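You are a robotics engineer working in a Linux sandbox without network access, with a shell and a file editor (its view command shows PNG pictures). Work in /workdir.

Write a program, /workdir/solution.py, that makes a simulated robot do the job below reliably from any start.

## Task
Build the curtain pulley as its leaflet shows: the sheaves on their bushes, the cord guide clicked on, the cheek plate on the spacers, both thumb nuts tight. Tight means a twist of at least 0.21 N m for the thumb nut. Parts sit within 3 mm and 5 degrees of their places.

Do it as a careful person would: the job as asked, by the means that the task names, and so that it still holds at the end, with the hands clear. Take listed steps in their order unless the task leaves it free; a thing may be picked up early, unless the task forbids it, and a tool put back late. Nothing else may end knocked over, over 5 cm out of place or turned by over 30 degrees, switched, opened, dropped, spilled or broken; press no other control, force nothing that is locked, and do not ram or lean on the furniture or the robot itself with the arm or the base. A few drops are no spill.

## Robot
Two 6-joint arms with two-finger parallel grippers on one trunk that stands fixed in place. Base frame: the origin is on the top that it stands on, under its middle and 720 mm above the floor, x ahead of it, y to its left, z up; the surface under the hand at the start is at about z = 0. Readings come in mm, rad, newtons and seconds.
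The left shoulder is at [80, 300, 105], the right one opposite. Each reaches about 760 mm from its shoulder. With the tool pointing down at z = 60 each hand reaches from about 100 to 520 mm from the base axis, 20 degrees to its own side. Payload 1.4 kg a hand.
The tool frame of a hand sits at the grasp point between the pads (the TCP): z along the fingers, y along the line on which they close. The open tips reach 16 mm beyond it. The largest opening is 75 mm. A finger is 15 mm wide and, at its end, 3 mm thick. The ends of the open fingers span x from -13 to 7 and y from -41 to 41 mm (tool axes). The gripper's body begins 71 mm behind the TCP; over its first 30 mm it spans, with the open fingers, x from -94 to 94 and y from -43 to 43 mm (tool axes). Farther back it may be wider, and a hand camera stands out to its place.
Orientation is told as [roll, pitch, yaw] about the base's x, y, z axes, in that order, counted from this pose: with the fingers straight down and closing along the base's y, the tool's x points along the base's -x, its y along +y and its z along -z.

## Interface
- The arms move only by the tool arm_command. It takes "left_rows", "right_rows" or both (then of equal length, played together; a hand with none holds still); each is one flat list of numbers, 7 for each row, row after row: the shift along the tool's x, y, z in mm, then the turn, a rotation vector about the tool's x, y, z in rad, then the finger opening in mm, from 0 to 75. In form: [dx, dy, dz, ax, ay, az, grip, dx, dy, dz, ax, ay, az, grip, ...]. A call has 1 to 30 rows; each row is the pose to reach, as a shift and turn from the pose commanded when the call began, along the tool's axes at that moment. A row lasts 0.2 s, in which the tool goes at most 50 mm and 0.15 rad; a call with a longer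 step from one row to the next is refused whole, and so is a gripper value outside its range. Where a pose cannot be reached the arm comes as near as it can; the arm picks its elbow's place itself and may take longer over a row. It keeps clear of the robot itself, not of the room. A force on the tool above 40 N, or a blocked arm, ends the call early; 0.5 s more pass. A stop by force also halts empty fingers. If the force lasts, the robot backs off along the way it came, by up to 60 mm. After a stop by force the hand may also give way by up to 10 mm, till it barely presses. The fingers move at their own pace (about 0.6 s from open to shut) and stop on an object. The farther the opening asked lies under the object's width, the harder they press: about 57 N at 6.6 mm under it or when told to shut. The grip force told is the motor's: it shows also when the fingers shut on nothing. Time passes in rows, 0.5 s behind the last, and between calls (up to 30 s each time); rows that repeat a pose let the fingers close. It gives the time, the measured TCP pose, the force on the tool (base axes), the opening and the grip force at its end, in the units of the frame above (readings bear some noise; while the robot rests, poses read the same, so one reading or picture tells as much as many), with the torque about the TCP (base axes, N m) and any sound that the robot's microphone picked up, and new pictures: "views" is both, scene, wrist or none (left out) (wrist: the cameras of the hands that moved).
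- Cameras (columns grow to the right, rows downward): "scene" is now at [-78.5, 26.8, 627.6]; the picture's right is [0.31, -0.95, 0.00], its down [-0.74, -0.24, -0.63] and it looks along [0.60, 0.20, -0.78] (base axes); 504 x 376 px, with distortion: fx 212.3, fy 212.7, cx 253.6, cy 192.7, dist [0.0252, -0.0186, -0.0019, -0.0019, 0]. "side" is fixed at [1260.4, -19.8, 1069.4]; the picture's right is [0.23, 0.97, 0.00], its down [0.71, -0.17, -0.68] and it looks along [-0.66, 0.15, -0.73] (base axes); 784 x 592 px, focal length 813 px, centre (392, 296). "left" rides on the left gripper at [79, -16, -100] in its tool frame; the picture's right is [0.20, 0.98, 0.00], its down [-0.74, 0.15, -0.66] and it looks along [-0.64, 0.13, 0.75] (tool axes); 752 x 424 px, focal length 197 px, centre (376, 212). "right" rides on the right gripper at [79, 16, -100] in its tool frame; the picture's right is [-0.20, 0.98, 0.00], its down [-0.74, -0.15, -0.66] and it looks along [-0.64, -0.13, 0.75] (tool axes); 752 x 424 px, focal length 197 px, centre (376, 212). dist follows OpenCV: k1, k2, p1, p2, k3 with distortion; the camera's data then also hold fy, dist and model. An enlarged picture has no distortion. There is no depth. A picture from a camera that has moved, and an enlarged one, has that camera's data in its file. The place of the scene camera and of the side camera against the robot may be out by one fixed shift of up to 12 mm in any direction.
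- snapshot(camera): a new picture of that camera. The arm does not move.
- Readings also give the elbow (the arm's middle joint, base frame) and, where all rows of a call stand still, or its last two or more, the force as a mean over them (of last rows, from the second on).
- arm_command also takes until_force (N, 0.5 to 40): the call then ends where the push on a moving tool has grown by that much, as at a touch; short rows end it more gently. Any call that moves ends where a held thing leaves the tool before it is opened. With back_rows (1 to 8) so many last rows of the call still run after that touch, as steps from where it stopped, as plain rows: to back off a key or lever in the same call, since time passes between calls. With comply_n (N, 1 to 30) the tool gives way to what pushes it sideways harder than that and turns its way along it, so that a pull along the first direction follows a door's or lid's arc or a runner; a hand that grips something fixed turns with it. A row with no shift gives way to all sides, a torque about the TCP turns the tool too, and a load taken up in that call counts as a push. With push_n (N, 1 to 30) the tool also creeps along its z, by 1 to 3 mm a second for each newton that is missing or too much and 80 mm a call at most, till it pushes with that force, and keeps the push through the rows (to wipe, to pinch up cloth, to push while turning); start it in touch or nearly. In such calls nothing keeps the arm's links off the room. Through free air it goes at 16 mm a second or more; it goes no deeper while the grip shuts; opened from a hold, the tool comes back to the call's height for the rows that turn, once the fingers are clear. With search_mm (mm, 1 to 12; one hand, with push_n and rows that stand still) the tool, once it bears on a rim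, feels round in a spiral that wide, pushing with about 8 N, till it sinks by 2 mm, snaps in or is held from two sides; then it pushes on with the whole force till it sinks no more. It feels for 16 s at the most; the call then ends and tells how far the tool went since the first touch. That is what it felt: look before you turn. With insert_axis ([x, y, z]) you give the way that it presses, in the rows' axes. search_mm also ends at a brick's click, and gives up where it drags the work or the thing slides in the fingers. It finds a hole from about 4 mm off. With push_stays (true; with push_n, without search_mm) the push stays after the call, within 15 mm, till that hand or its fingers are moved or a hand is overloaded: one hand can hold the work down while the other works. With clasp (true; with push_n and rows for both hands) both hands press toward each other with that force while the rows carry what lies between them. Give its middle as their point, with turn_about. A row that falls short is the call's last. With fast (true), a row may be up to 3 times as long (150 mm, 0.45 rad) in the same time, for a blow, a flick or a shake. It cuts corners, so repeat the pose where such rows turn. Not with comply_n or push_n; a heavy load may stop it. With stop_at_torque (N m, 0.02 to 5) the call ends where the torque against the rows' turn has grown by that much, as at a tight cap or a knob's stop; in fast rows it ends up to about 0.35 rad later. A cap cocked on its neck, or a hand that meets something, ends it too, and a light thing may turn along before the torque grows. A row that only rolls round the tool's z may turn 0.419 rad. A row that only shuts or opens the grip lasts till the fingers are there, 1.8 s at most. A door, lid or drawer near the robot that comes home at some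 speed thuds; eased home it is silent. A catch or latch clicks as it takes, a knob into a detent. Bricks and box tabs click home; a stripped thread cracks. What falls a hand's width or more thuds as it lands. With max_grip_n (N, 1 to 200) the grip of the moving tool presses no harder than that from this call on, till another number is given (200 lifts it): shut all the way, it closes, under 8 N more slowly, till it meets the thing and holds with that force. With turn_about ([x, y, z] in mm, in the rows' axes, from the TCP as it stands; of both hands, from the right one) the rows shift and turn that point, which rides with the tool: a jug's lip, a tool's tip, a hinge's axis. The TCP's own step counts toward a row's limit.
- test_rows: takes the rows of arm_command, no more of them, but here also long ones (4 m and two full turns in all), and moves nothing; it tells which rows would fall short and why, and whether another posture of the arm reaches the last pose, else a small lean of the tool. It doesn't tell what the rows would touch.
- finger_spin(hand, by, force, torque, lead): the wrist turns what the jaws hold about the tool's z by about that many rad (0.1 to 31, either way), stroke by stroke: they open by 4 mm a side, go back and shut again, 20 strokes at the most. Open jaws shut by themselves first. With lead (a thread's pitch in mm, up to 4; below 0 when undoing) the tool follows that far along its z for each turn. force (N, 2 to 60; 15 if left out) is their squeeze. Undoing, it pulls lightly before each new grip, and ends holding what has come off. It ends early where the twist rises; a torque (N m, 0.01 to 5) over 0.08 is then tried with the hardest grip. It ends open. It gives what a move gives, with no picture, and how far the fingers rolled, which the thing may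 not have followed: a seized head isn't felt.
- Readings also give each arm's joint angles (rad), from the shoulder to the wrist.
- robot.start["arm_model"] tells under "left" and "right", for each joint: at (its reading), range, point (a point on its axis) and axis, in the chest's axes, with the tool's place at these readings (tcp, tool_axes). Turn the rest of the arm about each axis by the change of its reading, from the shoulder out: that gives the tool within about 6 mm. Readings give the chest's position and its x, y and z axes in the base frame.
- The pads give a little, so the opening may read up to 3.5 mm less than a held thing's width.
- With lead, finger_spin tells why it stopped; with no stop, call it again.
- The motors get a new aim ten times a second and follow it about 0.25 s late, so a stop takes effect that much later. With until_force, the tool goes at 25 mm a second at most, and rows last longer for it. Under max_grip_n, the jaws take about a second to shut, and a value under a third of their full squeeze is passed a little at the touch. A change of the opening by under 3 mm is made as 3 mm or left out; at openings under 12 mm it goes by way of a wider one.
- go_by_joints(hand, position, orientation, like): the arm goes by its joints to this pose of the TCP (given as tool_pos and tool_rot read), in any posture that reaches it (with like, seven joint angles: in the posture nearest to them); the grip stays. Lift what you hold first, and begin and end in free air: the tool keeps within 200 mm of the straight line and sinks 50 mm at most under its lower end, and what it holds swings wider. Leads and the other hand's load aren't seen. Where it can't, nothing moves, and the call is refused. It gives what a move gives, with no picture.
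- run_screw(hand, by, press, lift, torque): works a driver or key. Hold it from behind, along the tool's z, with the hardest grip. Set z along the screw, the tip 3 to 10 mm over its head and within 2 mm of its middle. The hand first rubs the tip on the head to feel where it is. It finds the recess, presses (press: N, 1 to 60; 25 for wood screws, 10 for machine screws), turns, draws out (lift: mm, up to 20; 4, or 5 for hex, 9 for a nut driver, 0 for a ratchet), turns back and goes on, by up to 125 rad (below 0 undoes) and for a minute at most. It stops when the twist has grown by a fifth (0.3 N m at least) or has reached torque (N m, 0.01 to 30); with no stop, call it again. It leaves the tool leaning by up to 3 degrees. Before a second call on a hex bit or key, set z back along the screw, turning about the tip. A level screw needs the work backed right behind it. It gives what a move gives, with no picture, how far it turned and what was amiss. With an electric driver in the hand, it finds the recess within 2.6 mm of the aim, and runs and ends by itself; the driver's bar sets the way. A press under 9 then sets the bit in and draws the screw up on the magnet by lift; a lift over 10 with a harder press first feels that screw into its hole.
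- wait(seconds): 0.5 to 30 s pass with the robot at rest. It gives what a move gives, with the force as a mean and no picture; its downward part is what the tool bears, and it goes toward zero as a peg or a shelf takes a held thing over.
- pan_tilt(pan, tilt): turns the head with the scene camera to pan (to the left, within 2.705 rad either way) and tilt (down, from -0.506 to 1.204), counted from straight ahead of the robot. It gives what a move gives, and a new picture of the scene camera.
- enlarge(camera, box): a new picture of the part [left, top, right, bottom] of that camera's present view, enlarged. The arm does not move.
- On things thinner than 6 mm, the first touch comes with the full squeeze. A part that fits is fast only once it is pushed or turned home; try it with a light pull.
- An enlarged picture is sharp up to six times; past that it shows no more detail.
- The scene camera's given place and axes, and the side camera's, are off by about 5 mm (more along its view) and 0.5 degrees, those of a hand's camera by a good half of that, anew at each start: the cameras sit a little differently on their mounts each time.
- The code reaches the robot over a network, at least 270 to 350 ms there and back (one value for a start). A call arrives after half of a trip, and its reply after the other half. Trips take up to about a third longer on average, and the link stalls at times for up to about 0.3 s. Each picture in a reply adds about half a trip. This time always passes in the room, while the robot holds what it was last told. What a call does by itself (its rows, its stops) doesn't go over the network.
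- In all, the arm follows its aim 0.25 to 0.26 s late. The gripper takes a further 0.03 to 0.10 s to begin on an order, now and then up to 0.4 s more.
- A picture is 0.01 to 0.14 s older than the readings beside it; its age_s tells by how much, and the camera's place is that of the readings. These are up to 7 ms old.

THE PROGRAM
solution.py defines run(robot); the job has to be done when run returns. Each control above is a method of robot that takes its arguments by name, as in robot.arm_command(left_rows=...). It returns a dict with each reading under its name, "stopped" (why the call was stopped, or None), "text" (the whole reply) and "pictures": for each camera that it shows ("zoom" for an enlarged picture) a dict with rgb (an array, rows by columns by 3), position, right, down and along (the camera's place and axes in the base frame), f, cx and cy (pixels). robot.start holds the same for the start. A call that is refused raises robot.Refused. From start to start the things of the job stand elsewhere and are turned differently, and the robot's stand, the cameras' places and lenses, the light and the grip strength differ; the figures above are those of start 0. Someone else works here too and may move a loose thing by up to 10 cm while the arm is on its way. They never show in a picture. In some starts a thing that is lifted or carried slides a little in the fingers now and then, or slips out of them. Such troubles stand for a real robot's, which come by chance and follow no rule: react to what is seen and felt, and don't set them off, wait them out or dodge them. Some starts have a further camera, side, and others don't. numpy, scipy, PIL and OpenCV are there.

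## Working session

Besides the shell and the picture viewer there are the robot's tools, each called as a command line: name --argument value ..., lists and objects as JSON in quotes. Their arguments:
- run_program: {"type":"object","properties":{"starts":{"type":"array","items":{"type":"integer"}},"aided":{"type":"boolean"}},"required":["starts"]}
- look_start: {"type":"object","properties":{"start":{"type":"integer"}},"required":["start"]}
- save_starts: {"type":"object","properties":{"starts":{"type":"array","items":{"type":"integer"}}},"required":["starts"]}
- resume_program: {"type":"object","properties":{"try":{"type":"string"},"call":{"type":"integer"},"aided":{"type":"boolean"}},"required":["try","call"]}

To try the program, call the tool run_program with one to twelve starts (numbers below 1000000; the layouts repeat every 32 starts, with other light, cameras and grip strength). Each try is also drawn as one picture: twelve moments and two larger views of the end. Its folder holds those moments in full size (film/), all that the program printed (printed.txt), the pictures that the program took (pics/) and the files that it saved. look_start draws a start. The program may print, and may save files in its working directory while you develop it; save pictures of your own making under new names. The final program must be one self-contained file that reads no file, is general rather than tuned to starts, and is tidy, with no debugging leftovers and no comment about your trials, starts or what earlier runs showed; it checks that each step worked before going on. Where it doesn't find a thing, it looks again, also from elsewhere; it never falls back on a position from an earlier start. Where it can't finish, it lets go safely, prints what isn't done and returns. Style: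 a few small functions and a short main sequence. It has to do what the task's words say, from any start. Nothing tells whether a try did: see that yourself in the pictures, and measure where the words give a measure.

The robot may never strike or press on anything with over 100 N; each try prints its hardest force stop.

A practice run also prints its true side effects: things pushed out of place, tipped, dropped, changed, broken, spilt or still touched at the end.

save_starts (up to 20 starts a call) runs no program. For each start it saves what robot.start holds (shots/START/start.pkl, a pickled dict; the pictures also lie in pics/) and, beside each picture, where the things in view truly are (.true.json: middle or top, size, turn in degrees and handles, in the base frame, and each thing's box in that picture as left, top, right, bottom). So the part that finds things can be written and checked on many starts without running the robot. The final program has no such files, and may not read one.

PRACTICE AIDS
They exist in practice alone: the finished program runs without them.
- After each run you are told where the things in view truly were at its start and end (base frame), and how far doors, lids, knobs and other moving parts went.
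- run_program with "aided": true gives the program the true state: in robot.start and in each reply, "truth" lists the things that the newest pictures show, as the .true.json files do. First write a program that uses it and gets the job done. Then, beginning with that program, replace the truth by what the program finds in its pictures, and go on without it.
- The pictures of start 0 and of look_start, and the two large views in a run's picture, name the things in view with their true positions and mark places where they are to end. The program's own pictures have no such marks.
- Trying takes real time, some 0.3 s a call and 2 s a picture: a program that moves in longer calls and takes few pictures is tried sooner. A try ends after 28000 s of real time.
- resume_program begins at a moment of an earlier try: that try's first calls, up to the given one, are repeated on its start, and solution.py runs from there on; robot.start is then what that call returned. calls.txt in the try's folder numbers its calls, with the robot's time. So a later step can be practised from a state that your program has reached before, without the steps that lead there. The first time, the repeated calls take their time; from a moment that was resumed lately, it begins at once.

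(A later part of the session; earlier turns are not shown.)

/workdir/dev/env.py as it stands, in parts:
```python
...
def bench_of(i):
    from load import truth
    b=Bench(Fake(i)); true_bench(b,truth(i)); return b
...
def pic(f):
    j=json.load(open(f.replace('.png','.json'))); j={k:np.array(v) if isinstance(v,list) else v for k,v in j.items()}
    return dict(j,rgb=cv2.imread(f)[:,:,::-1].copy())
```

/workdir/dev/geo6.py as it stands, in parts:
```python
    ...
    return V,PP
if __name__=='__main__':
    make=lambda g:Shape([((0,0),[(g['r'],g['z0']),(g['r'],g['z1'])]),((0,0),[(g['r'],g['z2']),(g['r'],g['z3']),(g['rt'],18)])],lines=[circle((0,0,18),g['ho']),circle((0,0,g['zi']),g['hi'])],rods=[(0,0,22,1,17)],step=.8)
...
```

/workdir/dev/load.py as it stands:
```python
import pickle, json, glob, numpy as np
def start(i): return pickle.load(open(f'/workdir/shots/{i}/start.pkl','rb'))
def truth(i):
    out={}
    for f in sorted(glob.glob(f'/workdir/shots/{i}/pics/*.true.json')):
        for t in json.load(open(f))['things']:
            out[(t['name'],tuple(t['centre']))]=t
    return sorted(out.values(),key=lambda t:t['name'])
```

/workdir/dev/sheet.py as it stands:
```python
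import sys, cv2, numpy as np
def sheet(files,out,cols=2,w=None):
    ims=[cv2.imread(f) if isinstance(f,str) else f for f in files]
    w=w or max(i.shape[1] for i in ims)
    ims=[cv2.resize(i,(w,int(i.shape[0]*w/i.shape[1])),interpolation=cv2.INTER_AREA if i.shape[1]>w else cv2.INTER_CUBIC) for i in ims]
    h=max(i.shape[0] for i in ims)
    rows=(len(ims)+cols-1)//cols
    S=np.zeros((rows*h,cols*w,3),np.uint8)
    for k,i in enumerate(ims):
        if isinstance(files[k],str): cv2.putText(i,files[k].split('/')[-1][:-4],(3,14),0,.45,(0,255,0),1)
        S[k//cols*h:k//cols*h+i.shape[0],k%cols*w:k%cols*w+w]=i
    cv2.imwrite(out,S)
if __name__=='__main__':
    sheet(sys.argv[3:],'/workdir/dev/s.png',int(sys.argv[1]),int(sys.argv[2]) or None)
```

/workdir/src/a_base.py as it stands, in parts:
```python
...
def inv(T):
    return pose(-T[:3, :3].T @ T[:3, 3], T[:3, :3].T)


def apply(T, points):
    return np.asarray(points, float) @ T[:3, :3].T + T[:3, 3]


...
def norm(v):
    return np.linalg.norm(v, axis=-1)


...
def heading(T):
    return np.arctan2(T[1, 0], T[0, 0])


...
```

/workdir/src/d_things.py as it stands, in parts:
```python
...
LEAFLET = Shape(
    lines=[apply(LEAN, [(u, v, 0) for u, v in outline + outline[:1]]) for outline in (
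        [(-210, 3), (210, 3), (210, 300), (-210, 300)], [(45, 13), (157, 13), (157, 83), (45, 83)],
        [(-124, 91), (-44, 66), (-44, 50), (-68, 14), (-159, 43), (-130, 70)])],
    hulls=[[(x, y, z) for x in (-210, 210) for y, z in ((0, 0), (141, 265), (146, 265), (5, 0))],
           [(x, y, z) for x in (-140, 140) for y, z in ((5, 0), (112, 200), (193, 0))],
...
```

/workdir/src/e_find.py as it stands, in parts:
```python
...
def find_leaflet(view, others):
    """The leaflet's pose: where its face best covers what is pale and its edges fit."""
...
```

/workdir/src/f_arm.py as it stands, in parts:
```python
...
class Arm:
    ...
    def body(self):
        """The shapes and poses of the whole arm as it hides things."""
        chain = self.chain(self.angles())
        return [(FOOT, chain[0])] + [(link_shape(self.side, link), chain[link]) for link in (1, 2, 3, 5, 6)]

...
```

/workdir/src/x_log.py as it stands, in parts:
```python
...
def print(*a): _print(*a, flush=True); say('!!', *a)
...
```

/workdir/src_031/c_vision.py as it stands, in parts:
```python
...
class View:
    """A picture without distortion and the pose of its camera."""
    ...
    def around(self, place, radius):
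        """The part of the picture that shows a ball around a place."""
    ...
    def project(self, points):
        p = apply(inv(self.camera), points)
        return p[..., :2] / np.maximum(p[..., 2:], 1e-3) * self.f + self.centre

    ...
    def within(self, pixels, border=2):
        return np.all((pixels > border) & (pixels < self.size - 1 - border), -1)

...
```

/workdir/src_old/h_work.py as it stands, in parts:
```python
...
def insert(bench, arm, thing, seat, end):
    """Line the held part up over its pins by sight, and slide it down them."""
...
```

```bash
cd /workdir
dev/ts.sh runs/033_start{32,35,45} | cut -c1-1500; dev/ts.sh runs/033_start{34,58} | sed 's/|[0-9]*gui.*//' | cut -c1-900; grep -h "found" runs/033_start32/trace.txt | cut -c1-330
```

```text
033_start32: <survey> l1 60 41 34 26 W 0 S-0.7 |100bus l1t10 STOP(nd): the held thing left the tool; the comman) !!Trouble: the left arm was stopped: stopped in row 5 (left hand): the held thing left the tool; the commanded p <survey> MISS['bush'] <come_over> ?bus66:0.26 SNONE MISS['bush'] MISS['bush'] MISS['bush'] MISS['bush'] MISS['bush'] MISS['bush'] MISS['bush'] MISS['bush'] MISS['bush'] MISS['bush'] !!Trouble: no bush is to be found. <survey> MISS['bush'] <come_over> ?bus79:0.27 SNONE MISS['bush'] MISS['bush'] l14t42 ?bus83:0.52 !!Trouble: the bush is not where it was. <survey> MISS['bush'] <come_over> ?bus86:0.27 SNONE MISS['bush'] MISS['bush'] MISS['bush'] MISS['bush'] MISS['bush'] MISS['bush'] MISS['bush'] MISS['bush'] MISS['bush'] MISS['bush'] !!Trouble: no bush is to be found. <survey> MISS['bush'] <come_over> ?bus99:0.24 SNONE MISS['bush'] MISS['bush'] MISS['bush'] MISS['bush'] MISS['bush'] !!Trouble: no hand can bring the bush to its seat. <survey> MISS['bush'] !!Trouble: no hand can bring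 the bush to its seat. <survey> MISS['bush'] !!Trouble: no hand can bring the bush to its seat. !!Stopped: the bush could not be fitted. Not done: bush, red sheave, white sheave, spacer, spacer, cord guide, c END488
033_start35: <survey> r3t20 58 47 35 37 31 31 31 31 37 33 37 21 W 21 10 -0 S-0.7 |131bus l10t42 58 43 34 38 23 W 4 0 S-0.9 |178red r5t20 58 30 23 20 17 W 16 14 12 10 6 2 0 S0.5 |233whi l5t20 ?fra132:0.63 55 38 25 22 15 W 15 13 11 8 5 3 2 0 S0.6 |299spa r5t28 64 60 53 49 36 W 37 28 16 7 2 1 S0.5 |360spa r13t40 ?spa186:0.11 !!Trouble: the spacer is not where it was. <survey> MISS['spacer'] <come_over> ?spa189:0.34 SNONE !!Trouble: no hand can bring the spacer to its seat. <survey> MISS['spacer'] <come_over> ?spa193:0.34 SNONE MISS['spacer'] MISS['spacer'] MISS['spacer'] MISS['spacer'] r14t36 <set_down> ?spa200:0.23 ?spa201:0.30 r2t10 67 61 52 50 38 W ?fra214:0.66 0 ?fra217:0.62 S1.0 |555gui r1 <set_down> STOP(and): the arm was blocked; the commanded pose) STOP(and): the arm was blocked (forearm on somethi) r4t20 58 24 17 15 2 W 1 1 1 -0 -2 ?fra245:0.63 1 ?fra249:0.61 1 {heard: snap} ?fra253:0.62 0 S0.2 |630pla !!Trouble: no hand can bring the cheek plate to its seat. <survey> !!Trouble: the frame is not to be seen. <survey> !!Trouble: the frame is not to be seen. <survey> !!Trouble: the frame is not to be seen. <survey> !!Trouble: the frame is not to be seen. <survey> !!Trouble: the frame is not to be seen. <survey> !!Trouble: the frame is not to be seen. !!Stopped: the cheek plate could not be fitted. Not done: cheek plate, thumb nut, thumb nut. END946
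033_start45: <survey> l1 56 42 35 26 W 0 S-0.4 |92bus l1 58 43 36 25 W 0 S-0.4 |120red l4 56 30 23 20 20 16 W 17 13 11 9 7 5 2 1 S0.8 |179whi l4t10 56 30 24 20 20 16 W 16 13 10 8 6 4 1 S0.7 |237spa l1 ?spa136:0.23 !!Trouble: the spacer is not where it was. <survey> !!Trouble: the frame is not to be seen. <survey> !!Trouble: the frame is not to be seen. <survey> !!Trouble: the frame is not to be seen. <survey> !!Trouble: the frame is not to be seen. <survey> !!Trouble: the frame is not to be seen. <survey> !!Trouble: the frame is not to be seen. !!Stopped: the spacer could not be fitted. Not done: spacer, spacer, cord guide, cheek plate, thumb nut, thumb n END591
033_start34: <survey> l1 57 42 34 34 24 W -0 S-0.6 |92bus l1 STOP(nd): the held thing left the tool; the comman) ?bus66:0.30 ?bus67:0.35 !!Trouble: the bush is not seen in the hand. <survey> MISS['cheek plate'] MISS['cheek plate'] MISS['cheek plate'] MISS['cheek plate'] MISS['cheek plate'] MISS['cheek plate'] MISS['cheek plate'] MISS['cheek plate'] MISS['cheek plate'] l1 58 43 35 35 23 W 0 S-0.5 |225red l4t10 58 30 23 17 W 17 14 12 10 8 6 3 2 2 1 S0.6 |282whi l4 56 30 24 17 W 17 17 12 9 6 4 2 1 0 S0.5 |338spa l1 68 59 52 41 W 0 S0.6 |372spa l2t10 70 59 53 41 W -0 S0.3 
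033_start58: <survey> l1 STOP(nd): the held thing left the tool; the comman) !!Trouble: the left arm was stopped: stopped in row 9 (left hand): the held thing left the tool; the commanded p <survey> l1 59 42 34 22 W -0 S-0.6 |136bus l1t10 62 41 35 31 25 W -1 S-0.5 |173red l4 ?red81:0.27 !!Trouble: the red sheave is not where it was. <survey> l4 56 31 24 16 W 17 15 11 6 3 1 S0.7 |253whi l4 55 31 23 24 17 W 17 13 11 9 7 5 2 2 1 S0.6 |319spa l1 69 60 54 42 W 31 0 S0.4 |355spa l2 64 60 54 44 W 0 S0.5 
  24.3 found [('gui', 1, 156, -51, 9), ('she', 0, 154, 240, 9), ('pla', 0, 676, 249, 19), ('nut', 0, 200, 38, 9), ('she', 0, 572, 339, 9), ('bus', 0, 282, 11, 12), ('nut', 0, 426, 343, 9), ('bus', 0, 324, -127, 12), ('spa', 0, 529, 97, 12), ('spa', 0, 239, 281, 12)] frame [384.05 145.18] MISSING []
 218.3 found [('gui', 1, 156, -51, 9), ('she', 0, 154, 240, 9), ('nut', 0, 200, 38, 9), ('nut', 0, 426, 343, 9), ('she', 0, 572, 339, 9), ('spa', 0, 529, 97, 12), ('spa', 0, 238, 281, 12), ('pla', 0, 699, 259, 3)] frame [384.05 145.17] MISSING ['bush']
 266.1 found [('gui', 1, 156, -51, 9), ('she', 0, 154, 240, 9), ('nut', 0, 200, 38, 9), ('nut', 0, 426, 343, 9), ('she', 0, 572, 339, 9), ('spa', 0, 529, 97, 12), ('spa', 0, 238, 281, 12), ('pla', 0, 699, 259, 3)] frame [384.05 145.17] MISSING ['bush']
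 274.1 found [('gui', 1, 156, -51, 9), ('she', 0, 154, 240, 9), ('nut', 0, 200, 38, 9), ('nut', 0, 426, 343, 9), ('she', 0, 572, 339, 9), ('spa', 0, 529, 97, 12), ('spa', 0, 238, 281, 12), ('pla', 0, 699, 259, 3)] frame [384.05 145.17] MISSING ['bush']
 286.2 found [('gui', 1, 156, -51, 9), ('she', 0, 154, 240, 9), ('nut', 0, 200, 38, 9), ('nut', 0, 426, 343, 9), ('she', 0, 572, 339, 9), ('spa', 0, 529, 97, 12), ('spa', 0, 238, 281, 12), ('pla', 0, 699, 259, 3)] frame [384.05 145.17] MISSING ['bush']
 306.2 found [('gui', 1, 156, -51, 9), ('she', 0, 154, 240, 9), ('nut', 0, 200, 38, 9), ('nut', 0, 426, 343, 9), ('she', 0, 572, 339, 9), ('spa', 0, 529, 97, 12), ('spa', 0, 238, 281, 12), ('pla', 0, 699, 259, 3)] frame [384.05 145.17] MISSING ['bush']
 330.9 found [('gui', 1, 156, -51, 9), ('she', 0, 154, 240, 9), ('nut', 0, 200, 38, 9), ('nut', 0, 426, 343, 9), ('she', 0, 572, 339, 9), ('spa', 0, 529, 97, 12), ('spa', 0, 238, 281, 12), ('pla', 0, 699, 259, 3)] frame [384.05 145.17] MISSING ['bush']
 343.4 found [('gui', 1, 156, -51, 9), ('she', 0, 154, 240, 9), ('nut', 0, 200, 38, 9), ('nut', 0, 426, 343, 9), ('she', 0, 572, 339, 9), ('spa', 0, 529, 97, 12), ('spa', 0, 238, 281, 12), ('pla', 0, 699, 259, 3)] frame [384.05 145.17] MISSING ['bush']
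 362.2 found [('gui', 1, 156, -51, 9), ('she', 0, 154, 240, 9), ('nut', 0, 200, 38, 9), ('nut', 0, 426, 343, 9), ('she', 0, 572, 339, 9), ('spa', 0, 529, 97, 12), ('spa', 0, 238, 281, 12), ('pla', 0, 699, 259, 3)] frame [384.05 145.17] MISSING ['bush']
 368.1 found [('gui', 1, 156, -51, 9), ('she', 0, 154, 240, 9), ('nut', 0, 200, 38, 9), ('nut', 0, 426, 343, 9), ('she', 0, 572, 339, 9), ('spa', 0, 529, 97, 12), ('spa', 0, 238, 281, 12), ('pla', 0, 699, 259, 3)] frame [384.05 145.17] MISSING ['bush']
 380.5 found [('gui', 1, 156, -51, 9), ('she', 0, 154, 240, 9), ('nut', 0, 200, 38, 9), ('nut', 0, 426, 343, 9), ('she', 0, 572, 339, 9), ('spa', 0, 529, 97, 12), ('spa', 0, 238, 281, 12), ('pla', 0, 699, 259, 3)] frame [384.05 145.17] MISSING ['bush']
 394.9 found [('gui', 1, 156, -51, 9), ('she', 0, 154, 240, 9), ('nut', 0, 200, 38, 9), ('nut', 0, 426, 343, 9), ('she', 0, 572, 339, 9), ('spa', 0, 529, 97, 12), ('spa', 0, 238, 281, 12), ('pla', 0, 699, 259, 3)] frame [384.05 145.17] MISSING ['bush']
 394.9 !! Trouble: no bush is to be found.
 408.2 found [('she', 0, 154, 240, 9), ('gui', 1, 156, -51, 9), ('nut', 0, 200, 38, 9), ('nut', 0, 426, 343, 9), ('she', 0, 572, 339, 9), ('spa', 0, 529, 97, 12), ('spa', 0, 238, 281, 12), ('pla', 0, 699, 259, 3)] frame [384.06 145.17] MISSING ['bush']
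 460.5 found [('she', 0, 154, 240, 9), ('gui', 1, 156, -51, 9), ('nut', 0, 200, 38, 9), ('nut', 0, 426, 343, 9), ('she', 0, 572, 339, 9), ('spa', 0, 529, 97, 12), ('spa', 0, 238, 281, 12), ('pla', 0, 699, 259, 3)] frame [384.06 145.17] MISSING ['bush']
 480.2 found [('she', 0, 154, 240, 9), ('gui', 1, 156, -51, 9), ('nut', 0, 200, 38, 9), ('nut', 0, 426, 343, 9), ('she', 0, 572, 339, 9), ('spa', 0, 529, 97, 12), ('spa', 0, 238, 281, 12), ('pla', 0, 699, 259, 3)] frame [384.06 145.17] MISSING ['bush']
 488.1 found [('she', 0, 154, 240, 9), ('gui', 1, 156, -51, 9), ('nut', 0, 200, 38, 9), ('nut', 0, 426, 343, 9), ('she', 0, 572, 339, 9), ('spa', 0, 529, 97, 12), ('spa', 0, 238, 281, 12), ('pla', 0, 699, 259, 3), ('bus', 1, 438, -33, 11)] frame [384.06 145.17] MISSING []
 512.2 found [('she', 0, 154, 240, 9), ('gui', 1, 156, -51, 9), ('nut', 0, 200, 38, 9), ('nut', 0, 426, 343, 9), ('she', 0, 572, 339, 9), ('spa', 0, 529, 97, 12), ('spa', 0, 238, 281, 12), ('pla', 0, 699, 259, 3)] frame [384.04 145.17] MISSING ['bush']
 564.6 found [('she', 0, 154, 240, 9), ('gui', 1, 156, -51, 9), ('nut', 0, 200, 38, 9), ('nut', 0, 426, 343, 9), ('she', 0, 572, 339, 9), ('spa', 0, 529, 97, 12), ('spa', 0, 238, 281, 12), ('pla', 0, 699, 259, 3)] frame [384.04 145.17] MISSING ['bush']
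 574.4 found [('she', 0, 154, 240, 9), ('gui', 1, 156, -51, 9), ('nut', 0, 200, 38, 9), ('nut', 0, 426, 343, 9), ('she', 0, 572, 339, 9), ('spa', 0, 529, 97, 12), ('spa', 0, 238, 281, 12), ('pla', 0, 699, 259, 3)] frame [384.04 145.17] MISSING ['bush']
 583.4 found [('she', 0, 154, 240, 9), ('gui', 1, 156, -51, 9), ('nut', 0, 200, 38, 9), ('nut', 0, 426, 343, 9), ('she', 0, 572, 339, 9), ('spa', 0, 529, 97, 12), ('spa', 0, 238, 281, 12), ('pla', 0, 699, 259, 3)] frame [384.04 145.17] MISSING ['bush']
 598.2 found [('she', 0, 154, 240, 9), ('gui', 1, 156, -51, 9), ('nut', 0, 200, 38, 9), ('nut', 0, 426, 343, 9), ('she', 0, 572, 339, 9), ('spa', 0, 529, 97, 12), ('spa', 0, 238, 281, 12), ('pla', 0, 699, 259, 3)] frame [384.04 145.17] MISSING ['bush']
 618.5 found [('she', 0, 154, 240, 9), ('gui', 1, 156, -51, 9), ('nut', 0, 200, 38, 9), ('nut', 0, 426, 343, 9), ('she', 0, 572, 339, 9), ('spa', 0, 529, 97, 12), ('spa', 0, 238, 281, 12), ('pla', 0, 699, 259, 3)] frame [384.04 145.17] MISSING ['bush']
 639.8 found [('she', 0, 154, 240, 9), ('gui', 1, 156, -51, 9), ('nut', 0, 200, 38, 9), ('nut', 0, 426, 343, 9), ('she', 0, 572, 339, 9), ('spa', 0, 529, 97, 12), ('spa', 0, 238, 281, 12), ('pla', 0, 699, 259, 3)] frame [384.04 145.17] MISSING ['bush']
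 660.6 found [('she', 0, 154, 240, 9), ('gui', 1, 156, -51, 9), ('nut', 0, 200, 38, 9), ('nut', 0, 426, 343, 9), ('she', 0, 572, 339, 9), ('spa', 0, 529, 97, 12), ('spa', 0, 238, 281, 12), ('pla', 0, 699, 259, 3)] frame [384.04 145.17] MISSING ['bush']
 673.0 found [('she', 0, 154, 240, 9), ('gui', 1, 156, -51, 9), ('nut', 0, 200, 38, 9), ('nut', 0, 426, 343, 9), ('she', 0, 572, 339, 9), ('spa', 0, 529, 97, 12), ('spa', 0, 238, 281, 12), ('pla', 0, 699, 259, 3)] frame [384.04 145.17] MISSING ['bush']
 689.9 found [('she', 0, 154, 240, 9), ('gui', 1, 156, -51, 9), ('nut', 0, 200, 38, 9), ('nut', 0, 426, 343, 9), ('she', 0, 572, 339, 9), ('spa', 0, 529, 97, 12), ('spa', 0, 238, 281, 12), ('pla', 0, 699, 259, 3)] frame [384.04 145.17] MISSING ['bush']
 712.5 found [('she', 0, 154, 240, 9), ('gui', 1, 156, -51, 9), ('nut', 0, 200, 38, 9), ('nut', 0, 426, 343, 9), ('she', 0, 572, 339, 9), ('spa', 0, 529, 97, 12), ('spa', 0, 238, 281, 12), ('pla', 0, 699, 259, 3)] frame [384.04 145.17] MISSING ['bush']
 712.5 !! Trouble: no bush is to be found.
 725.6 found [('she', 0, 154, 240, 9), ('gui', 1, 156, -51, 9), ('nut', 0, 200, 38, 9), ('nut', 0, 426, 343, 9), ('she', 0, 572, 339, 9), ('spa', 0, 529, 97, 12), ('spa', 0, 238, 281, 12), ('pla', 0, 699, 259, 3)] frame [384.03 145.16] MISSING ['bush']
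 776.9 found [('she', 0, 154, 240, 9), ('gui', 1, 156, -51, 9), ('nut', 0, 200, 38, 9), ('nut', 0, 426, 343, 9), ('she', 0, 572, 339, 9), ('spa', 0, 529, 97, 12), ('spa', 0, 238, 281, 12), ('pla', 0, 699, 259, 3)] frame [384.03 145.16] MISSING ['bush']
 785.1 found [('she', 0, 154, 240, 9), ('gui', 1, 156, -51, 9), ('nut', 0, 200, 38, 9), ('nut', 0, 426, 343, 9), ('she', 0, 572, 339, 9), ('spa', 0, 529, 97, 12), ('spa', 0, 238, 281, 12), ('pla', 0, 699, 259, 3)] frame [384.03 145.16] MISSING ['bush']
 797.0 found [('she', 0, 154, 240, 9), ('gui', 1, 156, -51, 9), ('nut', 0, 200, 38, 9), ('nut', 0, 426, 343, 9), ('she', 0, 572, 339, 9), ('spa', 0, 529, 97, 12), ('spa', 0, 238, 281, 12), ('pla', 0, 699, 259, 3)] frame [384.03 145.16] MISSING ['bush']
 818.9 found [('she', 0, 154, 240, 9), ('gui', 1, 156, -51, 9), ('nut', 0, 200, 38, 9), ('nut', 0, 426, 343, 9), ('she', 0, 572, 339, 9), ('spa', 0, 529, 97, 12), ('spa', 0, 238, 281, 12), ('pla', 0, 699, 259, 3)] frame [384.03 145.16] MISSING ['bush']
 836.2 found [('she', 0, 154, 240, 9), ('gui', 1, 156, -51, 9), ('nut', 0, 200, 38, 9), ('nut', 0, 426, 343, 9), ('she', 0, 572, 339, 9), ('spa', 0, 529, 97, 12), ('spa', 0, 238, 281, 12), ('pla', 0, 699, 259, 3)] frame [384.03 145.16] MISSING ['bush']
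 848.5 found [('she', 0, 154, 240, 9), ('gui', 1, 156, -51, 9), ('nut', 0, 200, 38, 9), ('nut', 0, 426, 343, 9), ('she', 0, 572, 339, 9), ('spa', 0, 529, 97, 12), ('spa', 0, 238, 281, 12), ('pla', 0, 699, 259, 3), ('bus', 1, 452, -44, 11)] frame [384.03 145.16] MISSING []
 860.7 found [('she', 0, 154, 240, 9), ('gui', 1, 156, -51, 9), ('nut', 0, 200, 38, 9), ('she', 0, 572, 339, 9), ('nut', 0, 426, 343, 9), ('spa', 0, 529, 97, 12), ('spa', 0, 238, 281, 12), ('pla', 0, 699, 259, 3)] frame [384.05 145.17] MISSING ['bush']
 894.5 found [('gui', 1, 156, -51, 9), ('she', 0, 154, 240, 9), ('nut', 0, 200, 38, 9), ('she', 0, 572, 339, 9), ('nut', 0, 426, 343, 9), ('spa', 0, 529, 97, 12), ('spa', 0, 239, 281, 12), ('pla', 0, 699, 259, 3)] frame [384.06 145.17] MISSING ['bush']
```

```bash
cd /workdir/dev && cat > t_ly.py <<'EOF'
from env import *
def view(f):
    png,fo,c,cam=pickle.load(open(f,'rb')); return View(dict(rgb=cv2.imdecode(png,1),f=fo,cx=c[0]+.5,cy=c[1]+.5,position=cam[:3,3],right=cam[:3,0],down=cam[:3,1],along=cam[:3,2]))
if __name__=='__main__':
  ims=[]
  for f in sorted(glob.glob('/workdir/runs/033_start32/view*.pkl')):
    v=view(f); P=np.array([435,-35,10.])
    if v.within(v.project(P)) and apply(inv(v.camera),P)[2]>0:
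        a=v.around(P,45); im=cv2.resize(a.rgb[:,:,::-1],(230,230),interpolation=cv2.INTER_CUBIC); cv2.putText(im,f[-7:-4]+' d%.0f'%norm(v.camera[:3,3]-P),(3,12),0,.45,(0,255,0)); ims.append(im)
  ims+=[ims[0]*0]*(-len(ims)%8); cv2.imwrite('s.png',np.vstack([np.hstack(ims[i:i+8]) for i in range(0,len(ims),8)]))
EOF
python3 t_ly.py; grep -n "fit bush\|plan\|Trouble" ../runs/033_start32/trace.txt | sed -n 8,30p | cut -c1-150
```

```text
89: 188.7    fit bush [62] 0.94 [-0.04  0.06 -0.13  0.01  0.01  0.  ]
92: 188.7 plan l 1 t10
94: 195.9    fit bush [63] 0.87 [-0.01 -0.01  0.07 -0.02 -0.17  0.  ]
101: 207.9 !! Trouble: the left arm was stopped: stopped in row 5 (left hand): the held thing left the tool; the commanded pose is now the measured on
108: 255.8    fit bush [66] 0.26 [ 0.88 -1.72  3.88  0.28 -0.13 -0.  ]
122: 394.9 !! Trouble: no bush is to be found.
128: 444.9    fit bush [79] 0.27 [-0.37  0.83 -2.12  0.12  0.68 -0.  ]
134: 488.1 plan l 14 t42
136: 500.7    fit bush [83] 0.52 [-0.03 -0.    0.14 -0.01  0.18  0.01]
137: 500.7 !! Trouble: the bush is not where it was.
144: 548.4    fit bush [86] 0.27 [-0.44  0.87 -2.16  0.6   0.23 -0.  ]
158: 712.5 !! Trouble: no bush is to be found.
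164: 763.4    fit bush [99] 0.24 [ 0.66 -1.57  3.86 -0.29 -0.36  0.  ]
173: 848.5 !! Trouble: no hand can bring the bush to its seat.
178: 860.7 !! Trouble: no hand can bring the bush to its seat.
183: 894.5 !! Trouble: no hand can bring the bush to its seat.
```

View /workdir/dev/s.png

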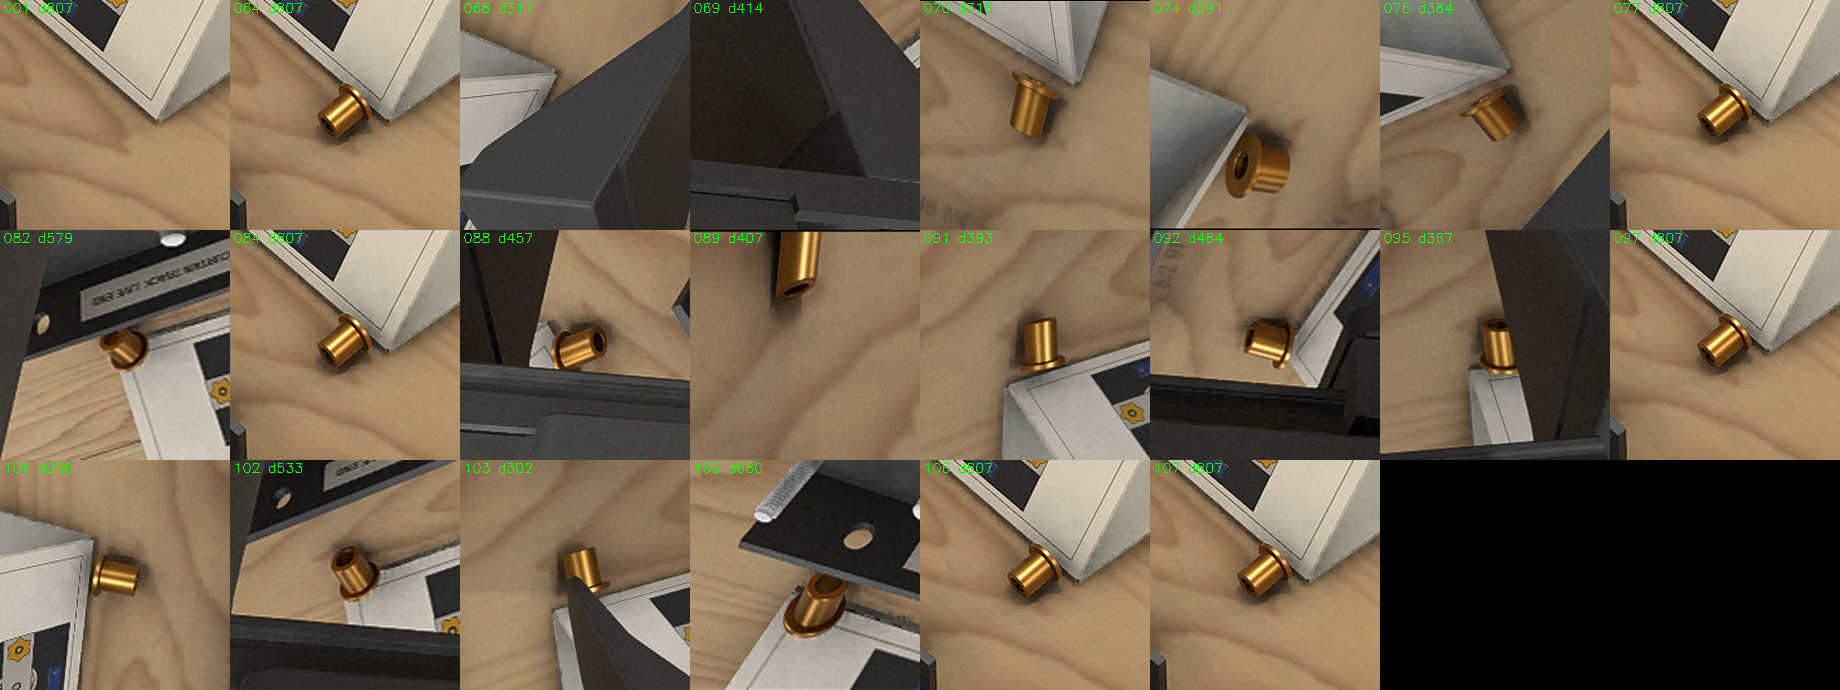

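```bash
cd /workdir && grep "found" runs/033_start35/trace.txt | head -9 | sed "s/.*found//; s/('\(gui\|she\|nut\|bus\)'[^)]*),\? \?//g" | cut -c1-150; awk '/CHECKPOINT 555/{f=1} f' runs/033_start35/trace.txt | head -22 | cut -c1-260; python3 - <<'EOF'
import sys; sys.path.insert(0,'dev')
from load import truth
print([(x['name'][:6],x['centre']) for x in truth(3)])
EOF
grep -n "spa" runs/033_start35/trace.txt | sed -n 12,40p | grep -v found | cut -c1-120 | head -14
```

```text
 [('spa', 0, 752, -263, 12), ('pla', 0, 723, -59, 19), ('spa', 0, 353, 60, 12), ] frame [473.43 -61.84] MISSING []
 [('pla', 0, 725, -59, 19)] frame [475.47 -61.96] MISSING ['spacer']
 [('pla', 0, 725, -59, 19), ('spa', 1, 727, 430, 9)] frame [475.47 -61.96] MISSING []
 [('pla', 0, 726, -59, 19)] frame [475.39 -61.91] MISSING ['spacer']
 [('pla', 0, 726, -59, 19)] frame [475.39 -61.91] MISSING ['spacer']
 [('pla', 0, 726, -59, 19)] frame [475.39 -61.91] MISSING ['spacer']
 [('pla', 0, 726, -59, 19)] frame [475.39 -61.91] MISSING ['spacer']
 [('pla', 0, 726, -59, 19)] frame [475.39 -61.91] MISSING ['spacer']
 [('pla', 0, 726, -59, 19), ('spa', 0, 711, -338, 12)] frame [475.39 -61.91] MISSING []
1029.4 CHECKPOINT 555 cord guide
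1029.4 plan r 1 t0
1029.4 pick  
1036.9    fit cord guide [221] 0.90 [ 0.04  0.05  0.02 -0.11 -0.02  0.1 ]
1038.8    move [ 183.  -144.4   45. ] off [ 0.1 -0.1  0.1] [-0.  -0.2 -0.1] F [-0.2  0.4  0.7] gap 39.5
1039.8    move [ 182.9 -144.2   31. ] off [-0.5 -0.2  0. ] [-0.2 -0.  -0. ] F [-0.2 -0.3  2.1] gap 39.5
1040.9    move [ 182.9 -144.1   23. ] off [ 0.8  0.  -0.1] [-0.1 -0.  -0.1] F [0.3 2.1 1. ] gap 39.5
1042.3    grip 21.3 57.0
1043.3    move [ 183.1 -144.5   58. ] off [-0.1 -1.2 -1.5] [-0.   0.4  0.2] F [ 0.8  1.1 -0.9] gap 21.3
1043.3 set_down  right  
1047.6    fit cord guide [222] 0.80 [ 0.31  0.24  0.01  0.34 -0.33 -0.06]
1050.1    STOPPED stopped in row 4 (right hand): the arm was blocked; the commanded pose
1050.1    move [ 390.8 -311.9   29.1] off [ 0.1 -9.1 16.8] [-1.6 -2.8  0.4] F [-0.2  0.7 -0.4] gap 20.9
1052.5    move [ 394.3 -305.8   21.1] off [-0.6  0.5  0.6] [ 0.2  0.1 -0.1] F [-0.4  0.5  0. ] gap 20.9
1053.6    push [ 393.8 -305.3   21.7] off [ 0.  -0.1  0.2] [ 0. -0. -0.] F 0 [-0.2 -0.5  0.2] T [-0.05 -0.03  0.  ]
1056.2    STOPPED stopped in row 3 (right hand): the arm was blocked (forearm on somethi
1056.2    push [ 378.9 -331.2   58.9] off [ 12.7  25.  -33.6] [0.1 0.4 0.1] F 0 [ 0.2 -0.3  0.7] T [0.03 0.01 0.02]
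1056.2 plan r 4 t20
1056.2 pick  
1064.5    fit cord guide [223] 0.96 [ 0.2  -0.   -0.18  0.09 -0.1   0.01]
1067.3    move [ 394.  -297.6   43. ] off [ 0.6 -0.4  0.5] [0.1 0.  0.1] F [-0.6 -0.3  1.4] gap 36.1
1068.4    move [ 398.4 -299.8   29. ] off [-0.4  0.9 -0.6] [ 0.1 -0.   0.1] F [2.7 0.7 0.1] gap 36.1
[('bronze', [616.0, 40.0, 12.0]), ('bronze', [281.0, 81.0, 12.0]), ('cheek ', [721.0, -57.0, 19.0]), ('cord g', [182.0, -142.0, 9.0]), ('curtai', [455.0, -349.0, 133.0]), ('pinspo', [470.0, -706.0, 133.0]), ('pulley', [470.0, -59.0, 29.0]), ('red sh', [304.0, -21.0, 9.0]), ('spacer', [351.0, 62.0, 12.0]), ('spacer', [749.0, -262.0, 12.0]), ('thumb ', [488.0, -198.0, 9.0]), ('thumb ', [233.0, -76.0, 9.0]), ('white ', [410.0, 95.0, 9.0])]
356: 625.4    fit spacer [174] 0.91 [ 0.37 -0.18  0.09 -0.58 -1.06  0.  ]
362: 633.5    fit spacer [176] 0.85 [ 0.25 -0.06  0.06 -0.23 -0.88 -0.  ]
368: 641.5    fit spacer [178] 0.81 [ 0.09 -0.01  0.21 -0.15 -0.87 -0.  ]
374: 649.7    fit spacer [180] 0.87 [-1.31  0.29  0.75  0.15  0.    0.  ]
378: 654.9    fit spacer [182] 0.86 [ 0.96 -0.19 -0.41 -0.02 -0.28 -0.  ]
384: 660.6    fit spacer [185] 0.90 [ 0.08  0.01  0.05 -0.   -0.03  0.  ]
386: 660.6 CHECKPOINT 360 spacer
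389: 672.6    fit spacer [186] 0.11 [ 0.86 -2.28 -3.02  0.    0.    0.  ]
390: 672.6 !! Trouble: the spacer is not where it was.
395: 702.2 come_over  ('spacer', (92.0, 0, 8.0)) 10
397: 749.9    fit spacer [189] 0.34 [-1.33  0.17 -1.77 -0.16  0.06 -0.  ]
402: 762.5 !! Trouble: no hand can bring the spacer to its seat.
406: 792.8 come_over  ('spacer', (92.0, 0, 8.0)) 10
408: 837.5    fit spacer [193] 0.34 [-2.64  0.68 -3.27 -0.15  0.1   0.  ]
```

View /workdir/runs/033_start35/f001_survey.jpg

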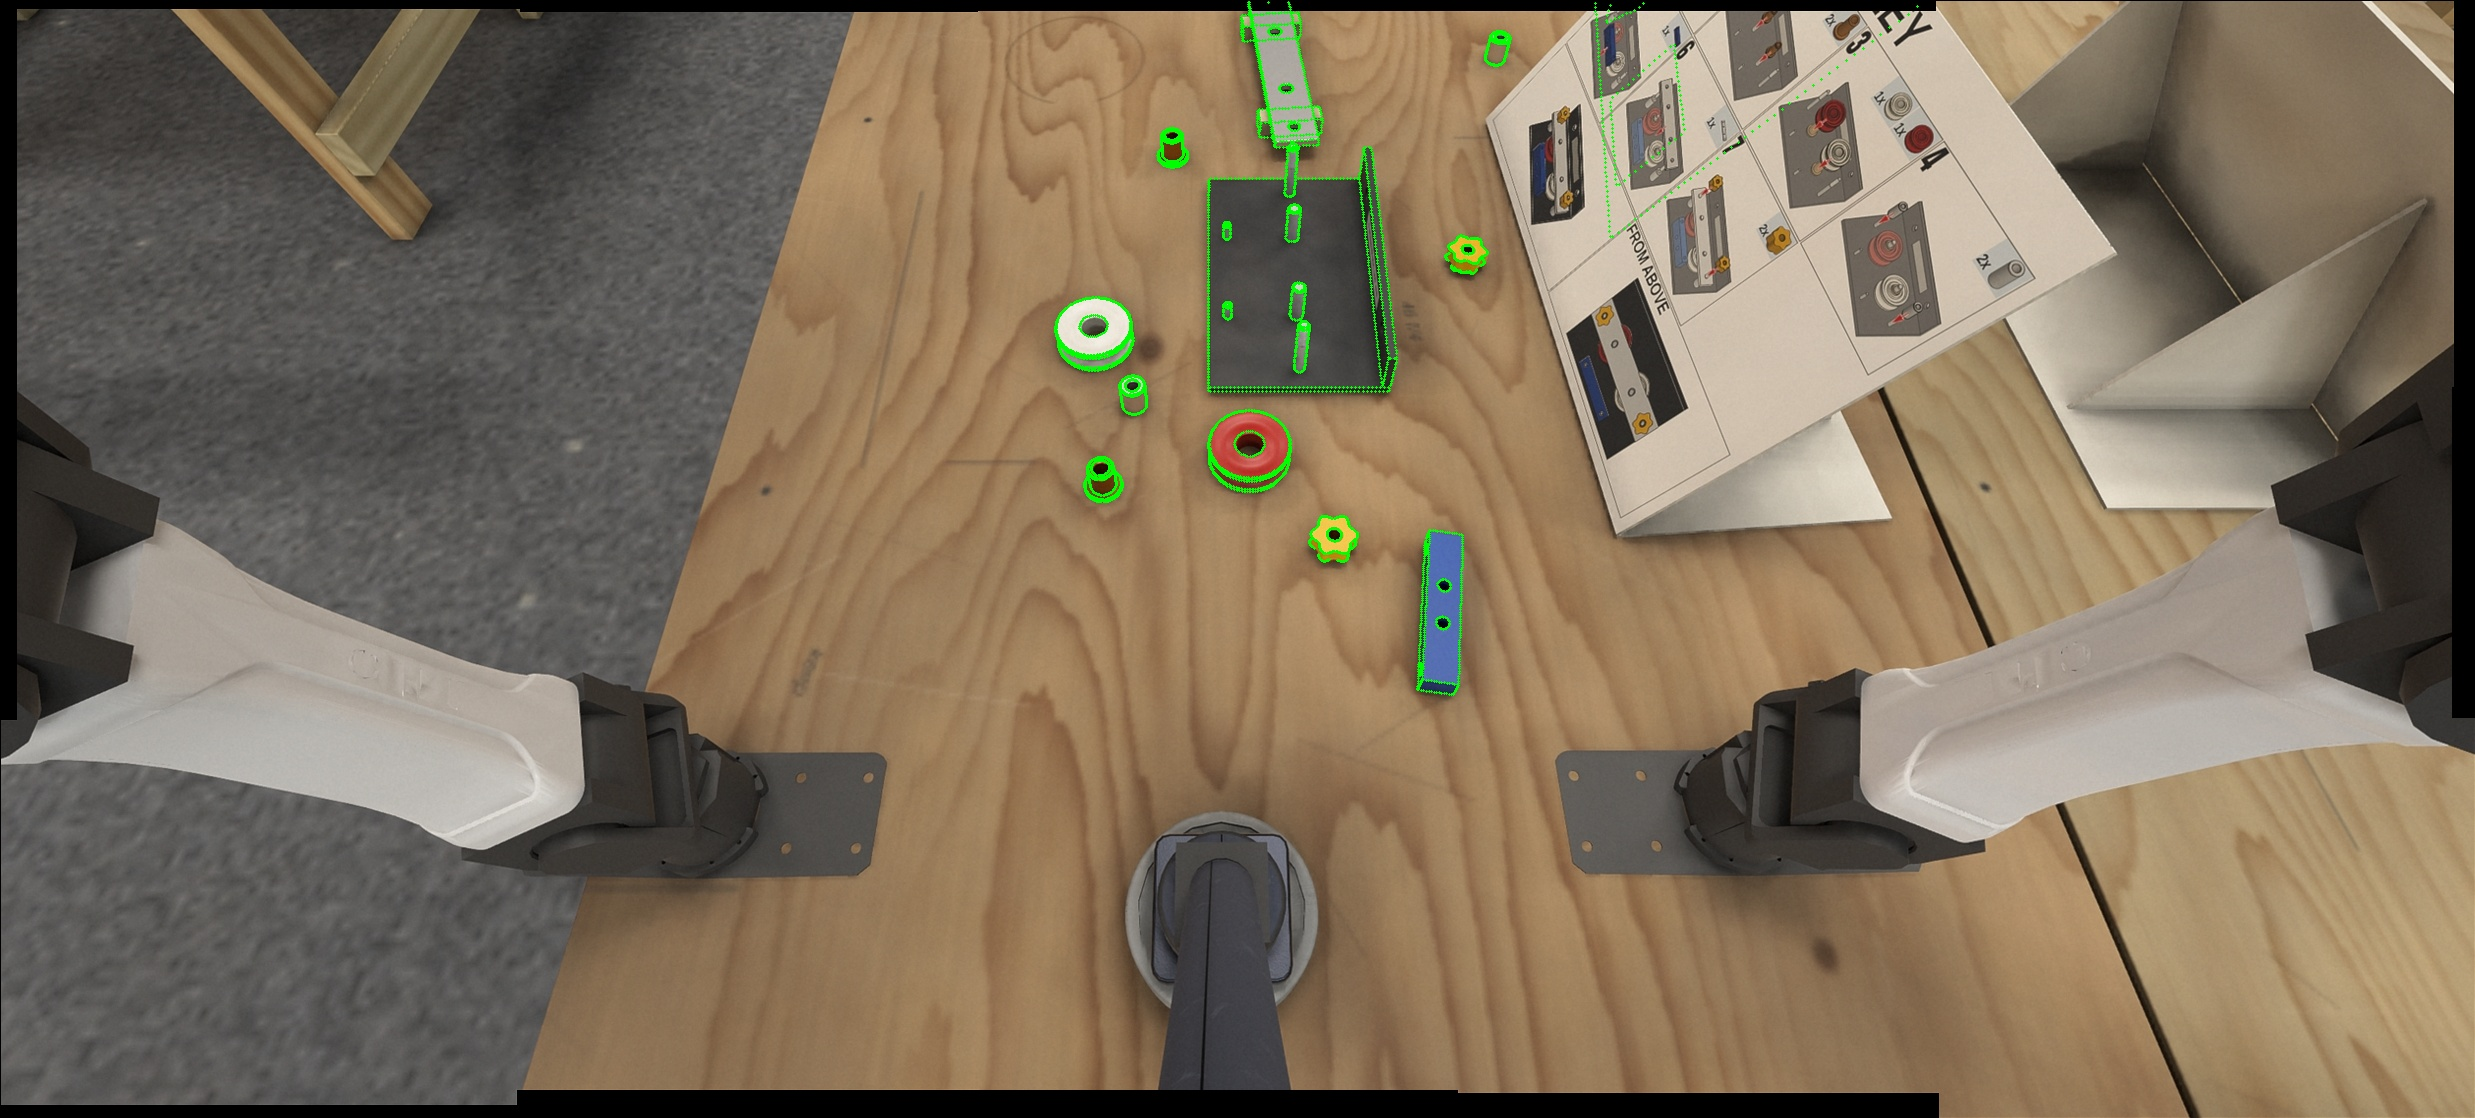

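```bash
cd /workdir/dev && cat t_leaf.py; ls ../runs/008_start3/pics | head -20; ls -d ../runs/03[23]*/ | wc -l
```

```text
from env import *
from load import truth,start
import time
def flat(p):
    K=np.array([[p['f'],0,p['cx']-.5],[0,p['fy'],p['cy']-.5],[0,0,1]]); K2=K.copy(); K2[1,1]=p['f']
    return dict(p,rgb=cv2.undistort(p['rgb'],K,p['dist'],None,K2))
ims=[]
for i in map(int,sys.argv[1:]):
    b=bench_of(i); v=View(flat(start(i)['pictures']['scene'])); t0=time.time()
    L=[T for s,T in b.fixtures if s is LEAFLET][0]; others=sum((a.body() for a in b.arms),[])
    T,s=find_leaflet(v,others); D=inv(L)@T
    print(i,'%.2f'%s,D[:2,3].round(),'%.1f'%np.degrees(heading(D)),'t%.1f'%(time.time()-t0),end=' | ')
    ims.append(draw(v,[(LEAFLET,T)],others))
pickle.dump(ims,open('/tmp/ims%s.pkl'%sys.argv[1],'wb'))
000_left.json
000_left.png
000_right.json
000_right.png
000_scene.json
000_scene.png
000_side.json
000_side.png
007_scene.json
007_scene.png
008_zoom.json
008_zoom.png
009_zoom.json
009_zoom.png
010_zoom.json
010_zoom.png
011_zoom.json
011_zoom.png
012_zoom.json
012_zoom.png
11
```

View /workdir/runs/033_start35/pics/002_zoom.png

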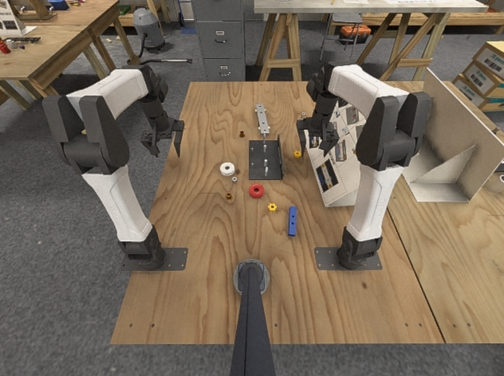

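```bash
cd /workdir/dev && cat > t_leaf.py <<'EOF'
from env import *
from load import truth,start
import time
def flat(p):
    K=np.array([[p['f'],0,p['cx']-.5],[0,p['fy'],p['cy']-.5],[0,0,1]]); K2=K.copy(); K2[1,1]=p['f']
    return dict(p,rgb=cv2.undistort(p['rgb'],K,p['dist'],None,K2))
def cases(a):
    for i in a:
        if i.isdigit():
            i=int(i); b=bench_of(i); yield i,b,View(flat(start(i)['pictures']['scene']))
        else:
            b=bench_of(int(i.split('start')[1])%32); yield i[-2:]+'r',b,View(pic(i+'/pics/002_zoom.png'))
if __name__=='__main__':
  for i,b,v in cases(sys.argv[1:]):
    t0=time.time(); L=b.fixtures[LEAFLET]; others=sum((a.body() for a in b.arms),[])
    T=find_leaflet(v,others)
    if T is None: print(i,'NONE',end=' | '); continue
    D=inv(L)@T
    print(i,*D[:2,3].round().astype(int),'%.0f'%np.degrees(heading(D)),end=' | ',flush=True)
  print('t%.1f'%(time.time()-t0))
EOF
python3 - <<'EOF'
from env import *
from load import truth
for i in range(32):
    b=bench_of(i); D=inv(b.frame)@b.fixtures[LEAFLET] if b.frame is not None else None
    L=b.fixtures[LEAFLET]
    print(i,L[:2,3].round().astype(int),round(np.degrees(heading(L))),None if D is None else (D[:2,3].round().astype(int),round(np.degrees(heading(D)))),end=' | ')
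EOF
echo; python3 t_leaf.py ../runs/03[23]_start*
```

```text
0 [587  82] -139 (array([-103,  197]), -4) | 1 [544   9] -90 (array([-39, 184]), 0) | 2 [486 -25] -130 (array([ -6, 201]), 5) | 3 [ 448 -253] -176 (array([ 22, 193]), 4) | 4 [ 551 -130] -91 (array([100, 191]), -1) | 5 [573   9] -89 (array([-39, 213]), 1) | 6 [479  83] -141 (array([-27, 170]), -6) | 7 [537 -42] -99 (array([ 12, 177]), -9) | 8 [567 -24] -93 (array([ -6, 207]), -3) | 9 [528  25] -134 (array([-21, 195]), 1) | 10 [538  80] -94 (array([-10, 178]), -4) | 11 [474   5] -86 (array([ 15, 164]), 4) | 12 [454 -27] -131 (array([ 68, 180]), 4) | 13 [387  -7] -134 (array([ 51, 168]), 1) | 14 [ 531 -178] -99 (array([ 48, 171]), -9) | 15 [536 230] -93 (array([-60, 176]), -3) | 16 [446 -83] -133 (array([ 63, 214]), 2) | 17 [531 121] -133 (array([-91, 180]), 2) | 18 [467 -10] -87 (array([-70, 157]), 3) | 19 [566   8] -90 (array([-38, 206]), 0) | 20 [565 -16] -87 (array([-14, 205]), 3) | 21 [458 -65] -135 (array([ -8, 209]), 0) | 22 [512  73] -136 (array([-44, 150]), -1) | 23 [ 529 -115] -96 (array([-15, 169]), -6) | 24 [528  29] -87 (array([-59, 168]), 3) | 25 [ 547 -102] -89 (array([-28, 187]), 1) | 26 [432  -6] -139 None | 27 [543 -68] -94 (array([ 38, 183]), -4) | 28 [549  50] -131 (array([-54, 193]), 4) | 29 [506  -3] -133 (array([-36, 200]), 2) | 30 [555  -4] -93 (array([-26, 195]), -3) | 31 [456   3] -137 (array([-55, 161]), -2) | 
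47r 13 -11 -0 | 32r 5 2 -1 | 34r -4 -8 -0 | 35r -263 159 -26 | 37r 9 2 -0 | 45r 13 1 -1 | 48r 3 1 -1 | 54r 6 -11 -0 | 58r 4 1 1 | 61r -4 6 -1 | 63r 12 7 -1 | t3.9
```

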